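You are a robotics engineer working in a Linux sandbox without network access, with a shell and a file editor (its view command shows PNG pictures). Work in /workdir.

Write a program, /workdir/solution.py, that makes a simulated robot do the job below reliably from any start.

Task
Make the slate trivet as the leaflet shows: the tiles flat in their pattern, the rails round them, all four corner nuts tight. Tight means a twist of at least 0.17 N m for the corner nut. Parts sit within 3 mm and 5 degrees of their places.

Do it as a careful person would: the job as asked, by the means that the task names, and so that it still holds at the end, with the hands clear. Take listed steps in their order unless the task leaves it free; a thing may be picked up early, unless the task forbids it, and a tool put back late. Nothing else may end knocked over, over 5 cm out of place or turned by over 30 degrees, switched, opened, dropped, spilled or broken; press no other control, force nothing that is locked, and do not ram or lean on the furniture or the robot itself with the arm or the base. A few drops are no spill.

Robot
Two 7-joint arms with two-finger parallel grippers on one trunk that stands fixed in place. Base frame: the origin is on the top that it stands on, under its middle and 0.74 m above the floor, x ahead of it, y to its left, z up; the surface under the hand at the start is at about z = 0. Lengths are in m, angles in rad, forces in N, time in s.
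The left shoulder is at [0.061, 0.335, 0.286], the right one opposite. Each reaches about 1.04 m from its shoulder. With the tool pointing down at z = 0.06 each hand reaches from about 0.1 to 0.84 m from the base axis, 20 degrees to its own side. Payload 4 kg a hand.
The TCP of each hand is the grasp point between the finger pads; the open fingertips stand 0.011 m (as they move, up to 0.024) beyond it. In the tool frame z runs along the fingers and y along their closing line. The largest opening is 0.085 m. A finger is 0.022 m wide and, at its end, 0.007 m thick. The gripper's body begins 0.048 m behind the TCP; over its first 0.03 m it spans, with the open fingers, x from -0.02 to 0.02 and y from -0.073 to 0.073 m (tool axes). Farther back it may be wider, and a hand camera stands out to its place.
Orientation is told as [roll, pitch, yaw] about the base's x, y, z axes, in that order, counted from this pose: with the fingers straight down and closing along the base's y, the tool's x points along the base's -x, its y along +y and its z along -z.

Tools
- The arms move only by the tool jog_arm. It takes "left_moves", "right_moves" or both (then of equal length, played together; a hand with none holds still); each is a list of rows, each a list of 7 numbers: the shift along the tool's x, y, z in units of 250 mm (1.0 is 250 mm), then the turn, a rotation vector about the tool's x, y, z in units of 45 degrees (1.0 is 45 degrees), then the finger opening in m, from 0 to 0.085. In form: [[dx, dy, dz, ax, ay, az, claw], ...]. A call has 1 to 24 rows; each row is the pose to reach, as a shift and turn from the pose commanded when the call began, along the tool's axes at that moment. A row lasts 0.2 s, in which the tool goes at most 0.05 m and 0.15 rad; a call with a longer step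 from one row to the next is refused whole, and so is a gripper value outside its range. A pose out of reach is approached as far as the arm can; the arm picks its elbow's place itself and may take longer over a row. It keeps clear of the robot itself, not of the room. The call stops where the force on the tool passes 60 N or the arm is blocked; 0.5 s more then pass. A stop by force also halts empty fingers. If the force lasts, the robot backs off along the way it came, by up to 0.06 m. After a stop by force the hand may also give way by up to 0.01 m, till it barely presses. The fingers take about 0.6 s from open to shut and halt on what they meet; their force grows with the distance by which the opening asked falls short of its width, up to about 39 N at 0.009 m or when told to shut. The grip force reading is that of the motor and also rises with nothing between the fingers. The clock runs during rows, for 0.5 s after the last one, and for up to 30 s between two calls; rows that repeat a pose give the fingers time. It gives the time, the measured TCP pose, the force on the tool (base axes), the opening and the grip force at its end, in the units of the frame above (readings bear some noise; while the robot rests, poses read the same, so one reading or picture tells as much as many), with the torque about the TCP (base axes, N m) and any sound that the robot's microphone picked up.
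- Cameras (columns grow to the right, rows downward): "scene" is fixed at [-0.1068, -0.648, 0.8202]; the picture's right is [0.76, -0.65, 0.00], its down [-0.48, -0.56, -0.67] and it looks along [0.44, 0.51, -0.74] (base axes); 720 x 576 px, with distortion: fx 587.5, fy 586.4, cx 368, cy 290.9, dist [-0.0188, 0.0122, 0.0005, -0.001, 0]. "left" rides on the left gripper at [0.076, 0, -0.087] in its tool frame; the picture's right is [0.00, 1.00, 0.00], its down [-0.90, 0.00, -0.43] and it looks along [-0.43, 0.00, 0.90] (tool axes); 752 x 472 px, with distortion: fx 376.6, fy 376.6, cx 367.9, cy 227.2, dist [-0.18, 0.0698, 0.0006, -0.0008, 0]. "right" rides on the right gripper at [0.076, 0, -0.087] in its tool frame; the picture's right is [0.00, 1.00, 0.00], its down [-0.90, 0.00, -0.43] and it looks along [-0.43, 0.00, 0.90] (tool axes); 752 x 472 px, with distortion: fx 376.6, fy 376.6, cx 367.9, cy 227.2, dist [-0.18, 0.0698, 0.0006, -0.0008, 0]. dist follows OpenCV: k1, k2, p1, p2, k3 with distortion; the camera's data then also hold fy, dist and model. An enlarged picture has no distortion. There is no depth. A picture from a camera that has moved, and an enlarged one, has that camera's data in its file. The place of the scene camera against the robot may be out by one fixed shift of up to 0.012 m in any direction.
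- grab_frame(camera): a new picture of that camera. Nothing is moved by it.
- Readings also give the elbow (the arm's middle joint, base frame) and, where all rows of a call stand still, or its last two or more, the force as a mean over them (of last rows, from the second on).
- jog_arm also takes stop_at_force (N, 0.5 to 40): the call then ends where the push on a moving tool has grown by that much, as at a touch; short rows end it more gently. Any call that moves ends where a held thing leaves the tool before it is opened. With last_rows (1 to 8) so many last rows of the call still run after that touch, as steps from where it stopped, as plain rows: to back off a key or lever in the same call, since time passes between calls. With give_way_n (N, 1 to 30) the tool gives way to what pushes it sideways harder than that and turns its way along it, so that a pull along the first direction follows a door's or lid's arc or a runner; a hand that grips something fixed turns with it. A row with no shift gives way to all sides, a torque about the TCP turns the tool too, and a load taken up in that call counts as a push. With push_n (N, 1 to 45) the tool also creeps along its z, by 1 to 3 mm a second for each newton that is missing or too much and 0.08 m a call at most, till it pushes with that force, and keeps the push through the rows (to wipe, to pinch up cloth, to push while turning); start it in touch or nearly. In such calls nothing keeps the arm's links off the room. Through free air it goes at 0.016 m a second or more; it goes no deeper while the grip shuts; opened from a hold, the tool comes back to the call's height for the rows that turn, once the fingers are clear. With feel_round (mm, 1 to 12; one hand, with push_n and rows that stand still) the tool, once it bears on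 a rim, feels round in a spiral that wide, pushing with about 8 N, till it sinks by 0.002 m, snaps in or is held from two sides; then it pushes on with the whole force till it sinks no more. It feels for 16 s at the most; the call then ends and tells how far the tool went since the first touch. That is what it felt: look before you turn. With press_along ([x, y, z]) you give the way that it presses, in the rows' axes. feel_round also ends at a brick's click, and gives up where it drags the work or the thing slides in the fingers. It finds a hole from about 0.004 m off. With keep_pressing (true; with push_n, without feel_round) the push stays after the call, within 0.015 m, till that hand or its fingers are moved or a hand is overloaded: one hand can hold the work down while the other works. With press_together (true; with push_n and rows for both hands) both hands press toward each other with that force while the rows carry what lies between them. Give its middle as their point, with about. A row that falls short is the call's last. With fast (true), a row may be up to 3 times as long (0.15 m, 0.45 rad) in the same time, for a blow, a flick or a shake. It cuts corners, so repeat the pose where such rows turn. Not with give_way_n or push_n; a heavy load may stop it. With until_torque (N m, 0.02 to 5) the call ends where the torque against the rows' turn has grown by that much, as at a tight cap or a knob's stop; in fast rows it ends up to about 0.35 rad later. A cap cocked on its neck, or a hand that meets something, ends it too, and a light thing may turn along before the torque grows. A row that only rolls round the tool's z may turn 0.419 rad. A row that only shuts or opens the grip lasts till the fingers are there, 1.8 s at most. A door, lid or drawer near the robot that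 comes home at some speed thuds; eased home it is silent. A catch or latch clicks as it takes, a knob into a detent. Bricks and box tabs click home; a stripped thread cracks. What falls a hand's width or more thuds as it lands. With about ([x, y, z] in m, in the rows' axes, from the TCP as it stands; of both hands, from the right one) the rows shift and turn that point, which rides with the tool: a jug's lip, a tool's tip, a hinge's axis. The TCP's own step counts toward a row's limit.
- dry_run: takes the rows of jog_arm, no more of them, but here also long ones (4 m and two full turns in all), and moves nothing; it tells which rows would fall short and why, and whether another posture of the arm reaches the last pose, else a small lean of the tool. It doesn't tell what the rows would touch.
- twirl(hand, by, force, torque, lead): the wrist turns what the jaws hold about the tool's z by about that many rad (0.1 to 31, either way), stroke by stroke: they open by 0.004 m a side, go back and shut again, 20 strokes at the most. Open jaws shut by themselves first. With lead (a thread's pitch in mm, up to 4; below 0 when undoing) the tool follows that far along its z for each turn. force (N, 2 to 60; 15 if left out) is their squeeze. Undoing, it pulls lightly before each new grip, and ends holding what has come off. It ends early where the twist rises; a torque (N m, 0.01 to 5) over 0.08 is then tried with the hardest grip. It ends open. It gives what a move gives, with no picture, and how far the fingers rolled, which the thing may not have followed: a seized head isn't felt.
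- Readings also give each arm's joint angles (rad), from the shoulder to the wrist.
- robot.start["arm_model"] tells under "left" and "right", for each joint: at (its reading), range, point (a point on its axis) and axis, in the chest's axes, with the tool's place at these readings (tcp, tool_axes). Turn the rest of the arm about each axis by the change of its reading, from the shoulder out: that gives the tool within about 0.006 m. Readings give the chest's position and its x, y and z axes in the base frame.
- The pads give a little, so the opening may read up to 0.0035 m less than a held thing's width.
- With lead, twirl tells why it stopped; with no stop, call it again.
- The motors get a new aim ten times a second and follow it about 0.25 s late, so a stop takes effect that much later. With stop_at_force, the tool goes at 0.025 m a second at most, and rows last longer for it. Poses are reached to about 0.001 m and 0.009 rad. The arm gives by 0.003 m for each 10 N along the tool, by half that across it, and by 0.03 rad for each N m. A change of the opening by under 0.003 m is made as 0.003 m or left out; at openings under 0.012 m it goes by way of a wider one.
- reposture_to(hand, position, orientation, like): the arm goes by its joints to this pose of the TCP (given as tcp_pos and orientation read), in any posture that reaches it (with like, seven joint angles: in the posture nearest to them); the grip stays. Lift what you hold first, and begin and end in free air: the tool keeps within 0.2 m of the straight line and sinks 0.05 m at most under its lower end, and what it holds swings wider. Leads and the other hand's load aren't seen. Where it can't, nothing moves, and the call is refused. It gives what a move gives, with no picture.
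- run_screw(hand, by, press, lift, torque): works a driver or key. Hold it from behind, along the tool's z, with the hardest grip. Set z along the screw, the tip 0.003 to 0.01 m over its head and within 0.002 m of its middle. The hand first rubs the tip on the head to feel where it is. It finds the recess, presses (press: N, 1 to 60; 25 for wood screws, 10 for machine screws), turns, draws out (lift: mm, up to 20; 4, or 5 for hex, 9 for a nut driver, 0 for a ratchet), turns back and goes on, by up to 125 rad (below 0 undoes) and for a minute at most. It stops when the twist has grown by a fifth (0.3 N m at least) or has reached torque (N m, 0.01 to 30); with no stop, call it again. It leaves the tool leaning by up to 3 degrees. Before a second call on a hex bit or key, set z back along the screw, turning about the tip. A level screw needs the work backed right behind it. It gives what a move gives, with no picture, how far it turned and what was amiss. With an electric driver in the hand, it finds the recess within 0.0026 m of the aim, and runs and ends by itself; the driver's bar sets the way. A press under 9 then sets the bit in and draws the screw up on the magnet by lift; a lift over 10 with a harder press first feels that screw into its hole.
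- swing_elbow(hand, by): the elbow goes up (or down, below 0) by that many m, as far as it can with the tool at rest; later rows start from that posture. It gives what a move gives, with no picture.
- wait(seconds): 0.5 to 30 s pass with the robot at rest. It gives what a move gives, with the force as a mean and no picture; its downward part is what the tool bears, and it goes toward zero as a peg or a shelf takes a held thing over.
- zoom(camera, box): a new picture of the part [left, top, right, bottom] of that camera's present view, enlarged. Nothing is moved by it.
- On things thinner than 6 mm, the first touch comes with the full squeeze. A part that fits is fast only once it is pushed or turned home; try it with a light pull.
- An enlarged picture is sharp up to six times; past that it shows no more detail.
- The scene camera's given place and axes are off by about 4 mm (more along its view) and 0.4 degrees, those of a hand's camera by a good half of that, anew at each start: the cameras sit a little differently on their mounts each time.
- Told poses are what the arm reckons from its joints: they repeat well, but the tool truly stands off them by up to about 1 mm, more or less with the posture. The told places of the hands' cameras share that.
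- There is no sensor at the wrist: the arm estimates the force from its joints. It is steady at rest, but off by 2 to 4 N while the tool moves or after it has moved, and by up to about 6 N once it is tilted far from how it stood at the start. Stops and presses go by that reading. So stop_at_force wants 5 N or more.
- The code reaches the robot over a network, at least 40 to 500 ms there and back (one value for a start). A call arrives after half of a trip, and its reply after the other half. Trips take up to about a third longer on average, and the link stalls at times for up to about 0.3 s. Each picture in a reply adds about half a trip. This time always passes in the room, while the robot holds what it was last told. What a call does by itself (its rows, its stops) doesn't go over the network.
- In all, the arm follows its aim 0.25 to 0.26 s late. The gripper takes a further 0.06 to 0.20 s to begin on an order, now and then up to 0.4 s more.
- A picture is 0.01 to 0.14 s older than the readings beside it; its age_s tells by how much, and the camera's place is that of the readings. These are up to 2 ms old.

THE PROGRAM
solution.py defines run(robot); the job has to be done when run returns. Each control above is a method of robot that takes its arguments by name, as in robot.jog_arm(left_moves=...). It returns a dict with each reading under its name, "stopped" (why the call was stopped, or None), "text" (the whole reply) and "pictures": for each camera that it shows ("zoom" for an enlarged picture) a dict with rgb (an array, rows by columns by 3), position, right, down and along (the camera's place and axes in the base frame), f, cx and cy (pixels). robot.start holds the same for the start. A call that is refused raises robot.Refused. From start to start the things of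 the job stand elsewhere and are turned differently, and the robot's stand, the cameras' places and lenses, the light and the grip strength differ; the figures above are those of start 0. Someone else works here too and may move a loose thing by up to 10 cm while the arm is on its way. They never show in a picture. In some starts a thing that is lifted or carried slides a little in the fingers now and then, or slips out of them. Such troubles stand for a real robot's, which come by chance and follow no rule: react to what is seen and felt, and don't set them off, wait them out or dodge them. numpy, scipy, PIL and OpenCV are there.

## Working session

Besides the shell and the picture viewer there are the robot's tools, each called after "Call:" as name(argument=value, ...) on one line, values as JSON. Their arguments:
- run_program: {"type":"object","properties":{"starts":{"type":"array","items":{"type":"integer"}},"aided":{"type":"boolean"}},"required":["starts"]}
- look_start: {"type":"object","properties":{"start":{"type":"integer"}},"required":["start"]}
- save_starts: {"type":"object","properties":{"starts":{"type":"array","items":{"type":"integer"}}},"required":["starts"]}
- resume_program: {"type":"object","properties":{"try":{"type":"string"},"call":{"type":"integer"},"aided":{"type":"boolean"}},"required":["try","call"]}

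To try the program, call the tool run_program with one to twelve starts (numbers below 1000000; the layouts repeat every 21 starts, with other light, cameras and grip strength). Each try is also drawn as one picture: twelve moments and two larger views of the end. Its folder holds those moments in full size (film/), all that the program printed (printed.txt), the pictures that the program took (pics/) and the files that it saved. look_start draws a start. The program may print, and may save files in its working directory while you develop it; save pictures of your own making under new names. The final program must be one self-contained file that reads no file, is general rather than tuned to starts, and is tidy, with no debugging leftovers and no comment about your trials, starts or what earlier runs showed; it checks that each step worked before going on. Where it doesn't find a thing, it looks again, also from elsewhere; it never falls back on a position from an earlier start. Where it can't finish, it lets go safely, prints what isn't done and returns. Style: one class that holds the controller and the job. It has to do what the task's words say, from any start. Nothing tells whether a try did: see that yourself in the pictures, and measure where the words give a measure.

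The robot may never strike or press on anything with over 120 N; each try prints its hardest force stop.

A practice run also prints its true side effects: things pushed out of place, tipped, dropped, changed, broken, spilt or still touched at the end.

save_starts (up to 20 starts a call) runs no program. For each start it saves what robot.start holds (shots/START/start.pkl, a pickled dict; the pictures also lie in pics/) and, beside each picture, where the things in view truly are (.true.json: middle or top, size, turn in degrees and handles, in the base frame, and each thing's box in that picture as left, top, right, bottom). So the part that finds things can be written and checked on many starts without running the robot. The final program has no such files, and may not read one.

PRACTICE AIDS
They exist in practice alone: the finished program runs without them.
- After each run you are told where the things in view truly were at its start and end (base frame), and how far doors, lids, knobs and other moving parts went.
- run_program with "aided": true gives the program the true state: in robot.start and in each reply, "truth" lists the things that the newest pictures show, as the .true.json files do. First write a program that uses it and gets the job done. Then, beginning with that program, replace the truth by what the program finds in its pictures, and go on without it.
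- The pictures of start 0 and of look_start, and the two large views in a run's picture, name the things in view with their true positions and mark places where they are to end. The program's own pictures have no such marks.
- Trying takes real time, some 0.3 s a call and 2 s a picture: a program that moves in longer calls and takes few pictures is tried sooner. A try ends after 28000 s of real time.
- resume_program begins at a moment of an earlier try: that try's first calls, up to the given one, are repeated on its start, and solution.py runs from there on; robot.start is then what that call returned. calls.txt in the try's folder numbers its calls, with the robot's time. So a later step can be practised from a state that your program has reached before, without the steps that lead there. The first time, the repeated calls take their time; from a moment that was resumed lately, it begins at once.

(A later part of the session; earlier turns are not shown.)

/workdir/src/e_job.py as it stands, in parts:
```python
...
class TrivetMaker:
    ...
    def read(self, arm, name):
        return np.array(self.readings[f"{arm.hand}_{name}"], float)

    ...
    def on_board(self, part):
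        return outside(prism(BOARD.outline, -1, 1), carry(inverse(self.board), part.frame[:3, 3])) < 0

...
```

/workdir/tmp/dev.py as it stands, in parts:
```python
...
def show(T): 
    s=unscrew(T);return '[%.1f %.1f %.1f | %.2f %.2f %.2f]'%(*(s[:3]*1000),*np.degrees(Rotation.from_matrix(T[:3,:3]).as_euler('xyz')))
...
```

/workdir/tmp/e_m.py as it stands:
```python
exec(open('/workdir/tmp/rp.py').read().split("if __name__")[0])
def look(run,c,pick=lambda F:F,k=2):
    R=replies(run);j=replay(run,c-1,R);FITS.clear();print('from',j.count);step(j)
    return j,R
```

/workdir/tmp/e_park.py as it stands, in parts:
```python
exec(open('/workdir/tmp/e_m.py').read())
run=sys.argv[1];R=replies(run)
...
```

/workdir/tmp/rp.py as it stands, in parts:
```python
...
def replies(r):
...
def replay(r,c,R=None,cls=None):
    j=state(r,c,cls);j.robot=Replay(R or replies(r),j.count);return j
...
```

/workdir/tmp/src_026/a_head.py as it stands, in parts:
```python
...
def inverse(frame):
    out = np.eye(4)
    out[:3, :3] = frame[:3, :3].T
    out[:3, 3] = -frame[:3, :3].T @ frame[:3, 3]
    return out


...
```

```bash
cd /workdir && python tmp/rp.py 26_32 264 418 | cut -c1-110 | awk '{print}' | grep -v "grab" | head -130
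```

```text
265 417.8 wait r 0 {'seconds': 0.5} [504.8 -164.0 93.3 | 0.11 0.11 -87.32] op 0.0144 gf 0 F [-0.5 -1.1 -2.4] T
266 421.3 jog_ l 9  [96.2 35.1 211.0 | 0.11 -0.11 160.89] op 0.0136 gf 0 F [ 0.6  1.7 -0.7] Tz 0.03  
267 425.4 jog_ r 16  [278.4 305.5 93.4 | -0.17 0.11 -60.68] op 0.0752 gf 0 F [ 1.4 -2.4 -2. ] Tz -0.13  
269 427.3 jog_ r 2  [279.7 307.2 46.0 | -0.17 0.11 -60.68] op 0.0612 gf 0 F [ 0.4 -1.9  0.7] Tz -0.07  
270 429.0 jog_ r 5 {'stop_at_force': 8} [279.2 307.5 23.8 | -0.17 0.11 -60.68] op 0.0612 gf 0 F [ 1.1  0.4 -1.
271 430.8 jog_ r 1  [279.3 307.5 24.0 | -0.06 0.17 -60.28] op 0.0452 gf 31 F [ 0.5 -1.1 -0.7] Tz -0.05  
273 432.6 wait r 0 {'seconds': 0.5} [279.3 307.4 24.0 | -0.06 0.17 -60.28] op 0.0452 gf 30 F [ 0.3 -2.  -0.5] 
275 434.2 wait r 0 {'seconds': 0.5} [279.3 307.4 24.0 | -0.06 0.17 -60.28] op 0.0452 gf 30 F [ 0.4 -1.7 -0.6] 
276 437.2 repo l 0  [106.2 33.6 197.3 | 0.00 0.00 157.62] op 0.0136 gf 0 F [ 0.5  1.5 -1.2] Tz -0.04  
277 438.3 jog_ r 2  [278.7 307.6 86.9 | -0.06 0.17 -60.28] op 0.0452 gf 31 F [-1.4 -1.3 -2.8] Tz -0.11  
278 442.4 jog_ l 12  [85.8 52.1 231.7 | 0.11 -0.11 74.20] op 0.0136 gf 0 F [ 0.4  1.4 -2.3] Tz -0.02  
279 445.7 jog_ r 13  [343.0 -96.8 87.6 | 0.17 0.29 -87.32] op 0.0452 gf 31 F [ 1.1 -1.1 -2.9] Tz -0.06  
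281 447.1 jog_ r 1  [344.0 -95.8 63.2 | 0.29 -0.11 -87.20] op 0.0452 gf 31 F [-0.9 -2.3 -1.6] Tz -0.02  
283 449.5 jog_ r 5 {'stop_at_force': 8} [344.3 -95.6 44.0 | 0.40 0.00 -87.20] op 0.0452 gf 30 F [-0.1 -2.3 -0.
284 451.1 jog_ r 1  [344.3 -95.7 44.0 | 0.40 0.00 -87.20] op 0.0524 gf 0 F [-0.3 -2.7 -0.5] Tz -0.01  
285 452.3 jog_ r 2  [344.2 -95.8 114.4 | 0.52 0.00 -87.20] op 0.0524 gf 0 F [-1.5 -3.8 -0.7] Tz -0.08  
287 454.1 jog_ r 2  [347.4 -96.6 64.7 | -0.11 0.11 -87.15] op 0.0144 gf 0 F [-0.8 -1.7 -2.8] Tz -0.04  
288 455.6 jog_ r 4 {'stop_at_force': 6} [347.5 -96.9 56.0 | -0.11 0.11 -87.15] op 0.0144 gf 0 F [-1.3 -1.3  0.
289 457.7 jog_ r 7  [367.3 -132.6 56.3 | 0.11 0.29 -87.20] op 0.0144 gf 0 F [-0.2 -0.8  1.5] Tz -0.19  
290 458.6 jog_ r 1  [367.3 -135.7 56.3 | 0.11 0.23 -87.32] op 0.0144 gf 0 F [ 0.4 -2.4  3.2] Tz -0.19  
291 459.6 jog_ r 1  [367.3 -135.7 56.3 | 0.11 0.11 -87.32] op 0.0144 gf 0 F [ 0.9 -2.6  3.2] Tz -0.17  
292 460.7 jog_ r 2  [367.1 -169.4 93.7 | 0.00 0.23 -87.20] op 0.0144 gf 0 F [-1.4 -2.8 -1.2] Tz -0.18  
294 463.3 jog_ r 1  [369.1 -169.9 95.0 | 0.00 0.11 -87.20] op 0.0144 gf 0 F [ 0.9 -1.8 -1.6] Tz -0.16  
296 465.5 jog_ r 2  [366.6 -135.2 64.8 | -0.17 -0.29 -87.20] op 0.0144 gf 0 F [-0.6 -3.4 -0.1] Tz -0.04  
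297 466.9 jog_ r 4 {'stop_at_force': 6} [367.4 -135.5 56.3 | -0.17 -0.17 -87.32] op 0.0144 gf 0 F [-0.8 -2.1  
298 468.6 jog_ r 5  [352.1 -111.8 56.4 | -0.00 -0.17 -87.32] op 0.0144 gf 0 F [ 1.9 -4.4  4.4] Tz -0.08  
299 469.6 jog_ r 1  [351.7 -111.4 56.4 | 0.11 -0.17 -87.32] op 0.0144 gf 0 F [ 2.2 -4.1  4. ] Tz -0.05  
300 470.7 jog_ r 2  [351.3 -146.3 93.5 | 0.06 0.00 -87.20] op 0.0144 gf 0 F [-1.8 -0.9 -1.3] Tz -0.13  
302 473.2 jog_ r 1  [353.2 -145.6 94.5 | 0.00 -0.11 -87.20] op 0.0144 gf 0 F [-1.1 -1.9 -0.7] Tz -0.07  
304 475.5 jog_ r 2  [351.2 -111.6 62.6 | -0.11 -0.23 -87.20] op 0.0144 gf 0 F [ 0.9 -1.8 -0.8] Tz 0.04  
305 476.9 jog_ r 4 {'stop_at_force': 6} [352.1 -111.4 56.2 | 0.00 -0.11 -87.20] op 0.0144 gf 0 F [ 1.6 -2.4  0
306 479.1 jog_ r 7  [328.2 -71.8 56.3 | 0.11 -0.11 -87.20] op 0.0144 gf 0 F [ 1.4 -3.   3.8] Tz -0.06  
307 480.2 jog_ r 2  [328.7 -106.8 91.3 | 0.11 0.00 -87.20] op 0.0144 gf 0 F [-1.5 -2.9  0.3] Tz -0.11  
309 482.7 jog_ r 1  [328.8 -106.1 94.8 | 0.11 -0.11 -87.20] op 0.0144 gf 0 F [-2.6 -3.  -0.4] Tz -0.14  
311 485.0 jog_ r 2  [327.6 -70.9 64.4 | -0.11 -0.11 -87.32] op 0.0144 gf 0 F [-0.2 -1.5 -1.1] Tz -0.12  
312 486.5 jog_ r 4 {'stop_at_force': 6} [328.4 -70.1 56.2 | -0.11 0.11 -87.32] op 0.0144 gf 0 F [-1.5 -1.5  0.
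313 488.0 jog_ r 4  [343.0 -62.9 56.1 | -0.11 0.00 -87.20] op 0.0144 gf 0 F [-3.9 -3.   3.6] Tz -0.12  
314 489.0 jog_ r 1  [344.1 -62.3 56.0 | -0.11 0.00 -87.20] op 0.0144 gf 0 F [-2.8 -2.4  2.9] Tz -0.10  
315 490.1 jog_ r 2  [345.3 -97.7 92.7 | 0.00 0.29 -87.20] op 0.0144 gf 0 F [-0.8 -2.2 -1.5] Tz -0.16  
317 492.6 jog_ r 1  [345.4 -98.3 93.6 | 0.00 0.11 -87.32] op 0.0144 gf 0 F [-0.1 -1.4 -1.6] Tz -0.07  
319 495.1 jog_ r 2  [343.1 -63.1 64.1 | -0.11 0.11 -87.32] op 0.0144 gf 0 F [ 1.  -2.2  0.2] Tz 0.02  
320 496.6 jog_ r 4 {'stop_at_force': 6} [343.5 -63.8 56.3 | 0.00 0.11 -87.32] op 0.0144 gf 0 F [ 0.5 -1.2 -0.7
321 498.1 jog_ r 4  [351.4 -48.4 56.2 | 0.00 0.00 -87.38] op 0.0144 gf 0 F [-2.3 -4.3  4.7] Tz -0.06  
322 499.0 jog_ r 1  [351.4 -48.4 56.2 | 0.00 0.00 -87.38] op 0.0144 gf 0 F [-2.2 -4.2  4.4] Tz -0.06  
323 499.9 jog_ r 1  [351.8 -47.7 56.2 | 0.00 0.00 -87.38] op 0.0144 gf 0 F [-2.2 -4.3  5.5] Tz -0.03  
324 501.1 jog_ r 2  [352.2 -80.2 92.9 | 0.11 0.29 -87.26] op 0.0144 gf 0 F [-0.6 -1.5 -1.9] Tz -0.10  
326 503.6 jog_ r 1  [352.8 -82.3 94.3 | 0.00 0.11 -87.32] op 0.0144 gf 0 F [-0.1 -2.7 -2.3] Tz -0.13  
328 506.0 jog_ r 2  [350.8 -47.6 62.6 | -0.11 0.00 -87.32] op 0.0144 gf 0 F [-0.3 -1.8  0.6] Tz -0.07  
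329 507.4 jog_ r 4 {'stop_at_force': 6} [351.3 -47.5 56.3 | -0.11 0.11 -87.32] op 0.0144 gf 0 F [-0.4 -1.   2.
330 509.3 jog_ r 6  [327.5 -71.1 56.2 | 0.11 0.11 -87.32] op 0.0144 gf 0 F [ 1.4 -1.1  3.1] Tz -0.11  
331 510.4 jog_ r 2  [328.1 -106.0 92.0 | 0.11 0.00 -87.32] op 0.0144 gf 0 F [ 1.2 -2.4 -0.8] Tz -0.11  
333 512.9 jog_ r 1  [328.7 -105.5 94.2 | 0.11 -0.29 -87.32] op 0.0144 gf 0 F [ 0.2 -2.2 -0.6] Tz -0.17  
335 515.3 jog_ r 2  [327.0 -69.9 64.8 | -0.00 -0.17 -87.32] op 0.0144 gf 0 F [-1.7 -3.9  0.5] Tz -0.02  
336 516.9 jog_ r 5 {'stop_at_force': 6} [327.4 -70.0 56.1 | -0.11 0.00 -87.38] op 0.0144 gf 0 F [-0.8 -1.4  1.
337 518.4 jog_ r 4  [342.8 -55.6 56.1 | -0.11 -0.11 -87.38] op 0.0144 gf 0 F [-1.  -3.7  4.9] Tz -0.13  
338 519.3 jog_ r 1  [344.9 -53.2 56.1 | 0.00 -0.11 -87.38] op 0.0144 gf 0 F [-0.5 -2.8  3.4] Tz -0.15  
339 520.3 jog_ r 1  [344.5 -53.2 56.1 | 0.11 0.00 -87.38] op 0.0144 gf 0 F [ 1.6 -2.7  2.9] Tz -0.14  
340 521.4 jog_ r 2  [343.4 -89.6 92.9 | 0.00 0.11 -87.32] op 0.0144 gf 0 F [ 0.6 -1.8 -1.3] Tz -0.07  
342 524.2 jog_ r 1  [345.7 -88.4 93.8 | -0.11 0.00 -87.38] op 0.0144 gf 0 F [-0.2 -1.8 -0.5] Tz -0.07  
344 526.7 jog_ r 2  [344.2 -53.1 63.8 | -0.11 -0.11 -87.32] op 0.0144 gf 0 F [ 0.9 -2.8  0.4] Tz -0.14  
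345 528.1 jog_ r 4 {'stop_at_force': 6} [344.0 -53.3 56.2 | -0.11 0.00 -87.43] op 0.0144 gf 0 F [-1.8 -1.9  0.
346 529.6 jog_ r 4  [328.7 -68.4 56.4 | 0.06 0.11 -87.32] op 0.0144 gf 0 F [-0.4 -1.1  4.7] Tz 0.00  
347 530.6 jog_ r 1  [328.7 -68.4 56.4 | 0.06 0.11 -87.32] op 0.0144 gf 0 F [ 1.  -0.5  4.5] Tz -0.01  
348 531.5 jog_ r 1  [328.3 -68.9 56.3 | 0.06 0.17 -87.32] op 0.0144 gf 0 F [0.6 1.1 3.6] Tz -0.12  
349 532.6 jog_ r 2  [328.2 -106.9 92.2 | 0.00 0.11 -87.32] op 0.0144 gf 0 F [ 0.3  0.7 -0.2] Tz -0.11  
351 535.4 jog_ r 1  [330.5 -103.2 94.5 | -0.11 0.00 -87.43] op 0.0144 gf 0 F [-0.2 -1.8  0.4] Tz -0.19  
353 537.9 jog_ r 2  [329.1 -68.7 64.5 | -0.11 -0.11 -87.32] op 0.0144 gf 0 F [ 0.6 -1.3  0.5] Tz 0.08  
354 539.4 jog_ r 4 {'stop_at_force': 6} [328.9 -68.5 56.2 | -0.11 0.00 -87.43] op 0.0144 gf 0 F [ 0.  -0.9  1.
355 540.9 jog_ r 4  [344.3 -61.0 56.1 | -0.11 -0.11 -87.43] op 0.0144 gf 0 F [-4.1 -4.6  4.6] Tz -0.08  
356 541.8 jog_ r 1  [345.3 -60.3 56.1 | 0.00 0.00 -87.43] op 0.0144 gf 0 F [-3.8 -3.3  4.9] Tz -0.12  
357 542.9 jog_ r 2  [346.3 -96.1 93.2 | 0.11 0.11 -87.38] op 0.0144 gf 0 F [-0.8 -2.3 -1.7] Tz -0.23  
359 545.6 jog_ r 1  [346.1 -95.5 94.0 | -0.11 0.00 -87.38] op 0.0144 gf 0 F [-1.1 -2.5 -1.8] Tz -0.12  
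361 548.1 jog_ r 2  [344.5 -60.8 64.0 | -0.11 -0.11 -87.32] op 0.0144 gf 0 F [ 0.9 -1.5  0.3] Tz -0.06  
362 549.6 jog_ r 4 {'stop_at_force': 6} [345.4 -61.1 56.1 | -0.11 0.00 -87.38] op 0.0144 gf 0 F [-0.3 -2.7  0.
363 551.1 jog_ r 4  [352.2 -45.5 56.3 | 0.00 -0.11 -87.32] op 0.0144 gf 0 F [-1.9 -5.3  3.1] Tz -0.02  
364 552.0 jog_ r 1  [352.5 -45.2 56.3 | -0.11 -0.11 -87.32] op 0.0144 gf 0 F [-2.6 -5.1  3. ] Tz -0.06  
365 553.0 jog_ r 1  [354.5 -43.6 56.1 | 0.00 0.00 -87.32] op 0.0144 gf 0 F [-1.7 -5.3  3.8] Tz 0.00  
366 554.1 jog_ r 2  [353.7 -81.2 93.3 | 0.00 0.06 -87.43] op 0.0144 gf 0 F [-0.1 -2.3  0.4] Tz -0.10  
368 556.8 jog_ r 1  [356.3 -79.2 91.9 | -0.11 0.00 -87.43] op 0.0144 gf 0 F [-0.1 -2.4  0.9] Tz 0.00  
370 559.2 jog_ r 2  [353.6 -43.5 63.7 | -0.11 -0.11 -87.32] op 0.0144 gf 0 F [-1.3 -2.8 -1.1] Tz -0.07  
371 560.6 jog_ r 4 {'stop_at_force': 6} [354.1 -43.7 56.1 | -0.06 -0.11 -87.38] op 0.0144 gf 0 F [-1.1 -3.5 -1
372 562.8 jog_ r 7  [324.0 -74.7 56.2 | 0.11 0.11 -87.43] op 0.0140 gf 0 F [1.3 0.  3.7] Tz -0.11  
373 563.7 jog_ r 1  [322.3 -76.0 56.2 | 0.23 0.11 -87.43] op 0.0144 gf 0 F [2.5 0.1 4. ] Tz -0.05  
374 564.8 jog_ r 2  [321.3 -112.4 92.5 | 0.00 0.11 -87.26] op 0.0144 gf 0 F [-0.1 -1.9  0. ] Tz -0.10  
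376 567.6 jog_ r 1  [323.9 -111.4 94.4 | 0.00 0.00 -87.43] op 0.0144 gf 0 F [ 0.5 -0.9 -0.8] Tz -0.20  
378 570.0 jog_ r 2  [320.7 -76.4 64.6 | -0.11 -0.11 -87.32] op 0.0144 gf 0 F [-1.7 -2.1 -0.1] Tz -0.04  
379 571.5 jog_ r 4 {'stop_at_force': 6} [321.3 -77.1 56.3 | -0.06 0.00 -87.38] op 0.0144 gf 0 F [-1.7 -2.7  2.
380 573.0 jog_ r 4  [336.1 -61.7 56.1 | -0.11 -0.11 -87.32] op 0.0144 gf 0 F [-2.4 -4.   3.7] Tz -0.14  
381 574.0 jog_ r 1  [336.6 -61.3 56.1 | -0.11 -0.11 -87.32] op 0.0144 gf 0 F [-3.2 -3.9  3.4] Tz -0.12  
382 574.9 jog_ r 1  [337.1 -60.9 56.4 | -0.11 -0.11 -87.32] op 0.0144 gf 0 F [-3.7 -4.1  3.3] Tz -0.08  
383 576.0 jog_ r 2  [340.0 -94.8 93.1 | 0.17 0.00 -87.32] op 0.0144 gf 0 F [ 1.9 -1.7 -1.2] Tz -0.04  
385 579.1 jog_ r 2  [332.9 -62.1 113.9 | 0.69 13.81 -86.80] op 0.0752 gf 0 F [-0.9 -1.3 -0.9] Tz -0.10  
387 580.7 jog_ r 2  [333.1 -62.9 65.5 | 0.63 13.81 -86.69] op 0.0612 gf 0 F [-0.1 -1.2  0.8] Tz -0.08  
388 582.5 jog_ r 5 {'stop_at_force': 8} [334.3 -63.0 43.8 | 0.63 13.81 -86.69] op 0.0612 gf 0 F [-0.7 -2.9  1.
389 584.5 jog_ r 1  [334.1 -63.2 44.0 | 0.63 13.81 -86.80] op 0.0452 gf 30 F [-0.5 -3.   1.5] Tz -0.13  
390 587.5 jog_ r 10  [285.0 119.5 95.7 | 0.00 14.21 -28.30] op 0.0452 gf 30 F [ 1.4 -3.3 -3. ] Tz -0.20  
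392 589.1 jog_ r 1  [285.6 119.8 56.6 | 0.17 14.32 -28.48] op 0.0452 gf 30 F [-0.9  0.2 -1.8] Tz -0.04  
393 591.5 jog_ r 8 {'stop_at_force': 7} [285.2 119.9 24.3 | 0.11 14.21 -28.42] op 0.0452 gf 30 F [-2.  -1.4 -0
394 593.1 jog_ r 1  [285.3 120.0 24.2 | 0.11 14.32 -28.48] op 0.0524 gf 0 F [-2.  -1.6 -0.3] Tz -0.15  
395 594.4 jog_ r 2  [285.3 120.0 94.7 | 0.17 14.21 -28.42] op 0.0524 gf 0 F [-1.6 -1.3 -0.6] Tz -0.19  
397 596.3 jog_ r 2  [283.0 120.6 93.3 | -0.29 0.29 -28.30] op 0.0752 gf 0 F [-1.1 -1.3  0.2] Tz -0.19  
399 598.1 jog_ r 2  [280.5 122.8 45.5 | -0.11 -0.17 -28.19] op 0.0612 gf 0 F [ 0.  -1.3 -0.4] Tz -0.12  
401 600.2 jog_ r 5 {'stop_at_force': 8} [280.6 122.4 23.6 | -0.11 -0.17 -28.19] op 0.0612 gf 0 F [-0.9 -1.2 -1
402 602.1 jog_ r 1  [280.8 122.4 24.1 | -0.11 -0.23 -28.30] op 0.0452 gf 31 F [-0.9 -1.8 -0.4] Tz 0.01  
403 604.8 jog_ r 10  [344.5 -95.4 86.6 | 0.00 0.17 -87.32] op 0.0452 gf 31 F [-0.8 -0.9 -2. ] Tz 0.00  
405 606.2 jog_ r 1  [344.1 -96.1 62.4 | 0.52 0.00 -87.03] op 0.0452 gf 31 F [ 1.5 -0.4 -0.6] Tz -0.04  
407 607.7 jog_ r 2  [343.6 -95.4 64.0 | 0.40 0.00 -87.09] op 0.0452 gf 31 F [-0.9  0.1 -0.8] Tz -0.03  
409 609.8 jog_ r 5 {'stop_at_force': 8} [344.2 -95.1 44.2 | 0.40 0.00 -87.09] op 0.0452 gf 31 F [0.8 0.9 1.9] 
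410 611.0 jog_ r 1  [344.1 -95.3 43.8 | 0.40 0.00 -87.09] op 0.0524 gf 0 F [ 0.4 -0.1 -0.1] Tz -0.04  
411 612.1 jog_ r 2  [343.7 -95.3 113.7 | 0.52 0.11 -87.20] op 0.0524 gf 0 F [ 0.  -0.6 -1.9] Tz -0.14  
413 613.9 jog_ r 2  [347.1 -97.5 64.0 | -0.11 0.11 -87.20] op 0.0144 gf 0 F [-0.3 -3.8 -0.7] Tz -0.08  
414 615.3 jog_ r 4 {'stop_at_force': 6} [347.4 -97.1 56.3 | 0.00 0.11 -87.20] op 0.0144 gf 0 F [-1.6 -2.3  2.5
415 617.4 jog_ r 7  [366.2 -132.9 56.1 | 0.00 0.29 -87.09] op 0.0144 gf 0 F [-0.5  0.4  4. ] Tz -0.03  
416 618.3 jog_ r 1  [367.0 -134.2 56.4 | 0.00 0.29 -87.09] op 0.0144 gf 0 F [0.6 0.2 4.8] Tz -0.02  
417 619.5 jog_ r 2  [367.6 -171.1 93.1 | 0.00 0.29 -87.09] op 0.0144 gf 0 F [-1.2 -2.4 -0.5] Tz -0.09  
```

View /workdir/shots/11/pics/000_scene.png

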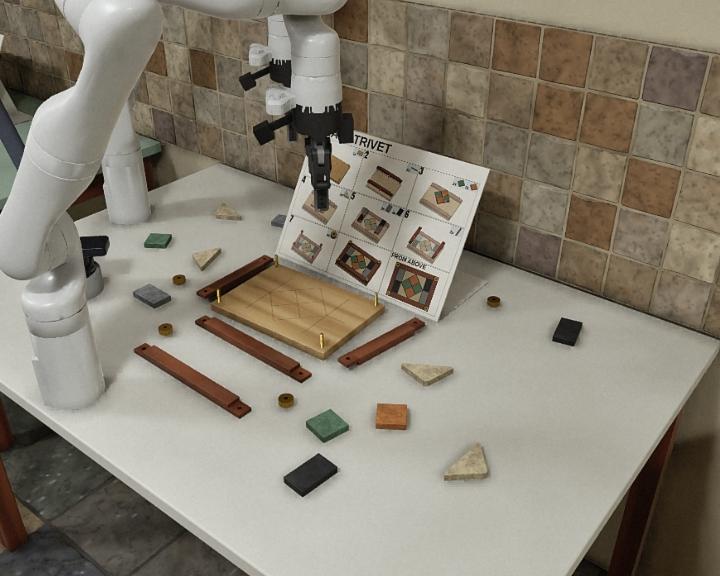

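```bash
cd /workdir && cat tmp/tr.py; python tmp/tr.py 26_32 beige 280 312 | cut -c1-220; cat > tmp/e_x.py <<'E'
exec(open('/workdir/tmp/e_m.py').read())
run=sys.argv[1];R=replies(run)
for c in map(int,sys.argv[2:]):
    j=replay(run,c,R);print('state',j.count)
    for p in j.loose:
        if j.on_board(p): print('   loose',p.name,show(inverse(j.board)@p.frame),'slides',p.slides)
E
python tmp/e_x.py 26_32 286 293 295 301 303 308 316 325 384
```

```text
# tr.py RUN name a b : truth of things matching name, in the true board's axes
exec(open('/workdir/tmp/rp.py').read().split("if __name__")[0])
R=replies(sys.argv[1]);last=None;B=None
for c in sorted(R):
    T=R[c][2].get('truth') or []
    T=T if isinstance(T,list) else T['things']
    for t in T:
        if 'board' in t['name']: B=tpose(t)
    if int(sys.argv[3])<=c<=int(sys.argv[4]) and R[c][0] in('grab_frame','jog_arm'):
        s=' ; '.join(f"{t['name'][:9]} {show(inverse(B)@tpose(t))} top {t['foot_top_z'][1]}" for t in T if sys.argv[2] in t['name'])
        if s!=last: print(c,s);last=s
280 beige cor [-47.6 47.4 0.0 | 0.00 0.00 -90.00] top 0.032 ; beige cor [45.9 46.3 0.0 | 0.00 0.00 180.00] top 0.032 ; beige cor [46.1 -47.5 0.0 | 0.00 0.00 89.00] top 0.032 ; beige cor [-86.9 -32.1 43.0 | 0.00 0.00 0.00
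281 beige cor [-47.6 47.4 0.0 | 0.00 0.00 -90.00] top 0.032 ; beige cor [45.9 46.3 0.0 | 0.00 0.00 180.00] top 0.032 ; beige cor [46.1 -47.5 0.0 | 0.00 0.00 89.00] top 0.032 ; beige cor [-86.9 -30.7 19.0 | 0.00 0.00 0.00
282 beige cor [-47.6 47.4 0.0 | 0.00 0.00 -90.00] top 0.032 ; beige cor [45.9 46.3 0.0 | 0.00 0.00 180.00] top 0.032 ; beige cor [46.1 -47.5 0.0 | 0.00 0.00 89.00] top 0.032 ; beige cor [-86.9 -30.7 20.0 | 0.00 0.00 0.00
283 beige cor [-47.6 47.4 0.0 | 0.00 0.00 -90.00] top 0.032 ; beige cor [45.9 46.3 0.0 | 0.00 0.00 180.00] top 0.032 ; beige cor [46.1 -47.5 0.0 | 0.00 0.00 89.00] top 0.032 ; beige cor [-86.9 -30.7 0.0 | 0.00 0.00 0.00]
284 beige cor [-47.6 47.4 0.0 | 0.00 0.00 -90.00] top 0.032 ; beige cor [45.9 46.3 0.0 | 0.00 0.00 180.00] top 0.032 ; beige cor [46.1 -47.5 0.0 | 0.00 0.00 89.00] top 0.032 ; beige cor [-86.9 -30.7 0.0 | 0.00 0.00 0.00]
289 beige cor [-47.6 47.4 0.0 | 0.00 0.00 -90.00] top 0.032 ; beige cor [45.9 46.3 0.0 | 0.00 0.00 180.00] top 0.032 ; beige cor [46.1 -47.5 0.0 | 0.00 0.00 89.00] top 0.032 ; beige cor [-48.6 -43.3 0.0 | 0.00 0.00 0.00]
290 beige cor [-47.6 47.4 0.0 | 0.00 0.00 -90.00] top 0.032 ; beige cor [45.9 46.3 0.0 | 0.00 0.00 180.00] top 0.032 ; beige cor [46.1 -47.5 0.0 | 0.00 0.00 89.00] top 0.032 ; beige cor [-46.6 -45.5 0.0 | 0.00 0.00 0.00]
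298 beige cor [-47.6 47.4 0.0 | 0.00 0.00 -90.00] top 0.032 ; beige cor [45.9 46.3 0.0 | 0.00 0.00 180.00] top 0.032 ; beige cor [46.1 -47.5 0.0 | 0.00 0.00 89.00] top 0.032 ; beige cor [-73.1 -38.5 0.0 | 0.00 0.00 0.00]
299 beige cor [-47.6 47.4 0.0 | 0.00 0.00 -90.00] top 0.032 ; beige cor [45.9 46.3 0.0 | 0.00 0.00 180.00] top 0.032 ; beige cor [46.1 -47.5 0.0 | 0.00 0.00 89.00] top 0.032 ; beige cor [-74.5 -38.4 0.0 | 0.00 0.00 0.00]
306 beige cor [-47.6 47.4 0.0 | 0.00 0.00 -90.00] top 0.032 ; beige cor [45.9 46.3 0.0 | 0.00 0.00 180.00] top 0.032 ; beige cor [46.1 -47.5 0.0 | 0.00 0.00 89.00] top 0.032 ; beige cor [-118.5 -23.9 0.0 | 0.00 0.00 -1.0
state 286
   loose beige tile [86.8 31.7 0.0 | -0.00 -0.00 -179.86] slides 0
state 293
   loose beige tile [45.6 46.1 -1.8 | 0.07 -0.43 179.84] slides 1
state 293
   loose beige tile [45.6 46.1 -1.8 | 0.07 -0.43 179.84] slides 1
state 301
   loose beige tile [73.0 39.3 -1.9 | 0.07 -0.43 179.89] slides 2
state 301
   loose beige tile [73.0 39.3 -1.9 | 0.07 -0.43 179.89] slides 2
state 308
   loose beige tile [117.5 25.9 -1.6 | 0.08 -0.43 179.68] slides 3
state 316
   loose beige tile [111.5 10.4 -1.6 | 0.07 -0.43 179.94] slides 4
state 325
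   loose beige tile [116.9 -7.9 -1.6 | 0.07 -0.43 179.89] slides 5
state 384
   loose beige tile [118.1 11.8 -1.3 | 0.07 -0.43 -179.65] slides 12
```

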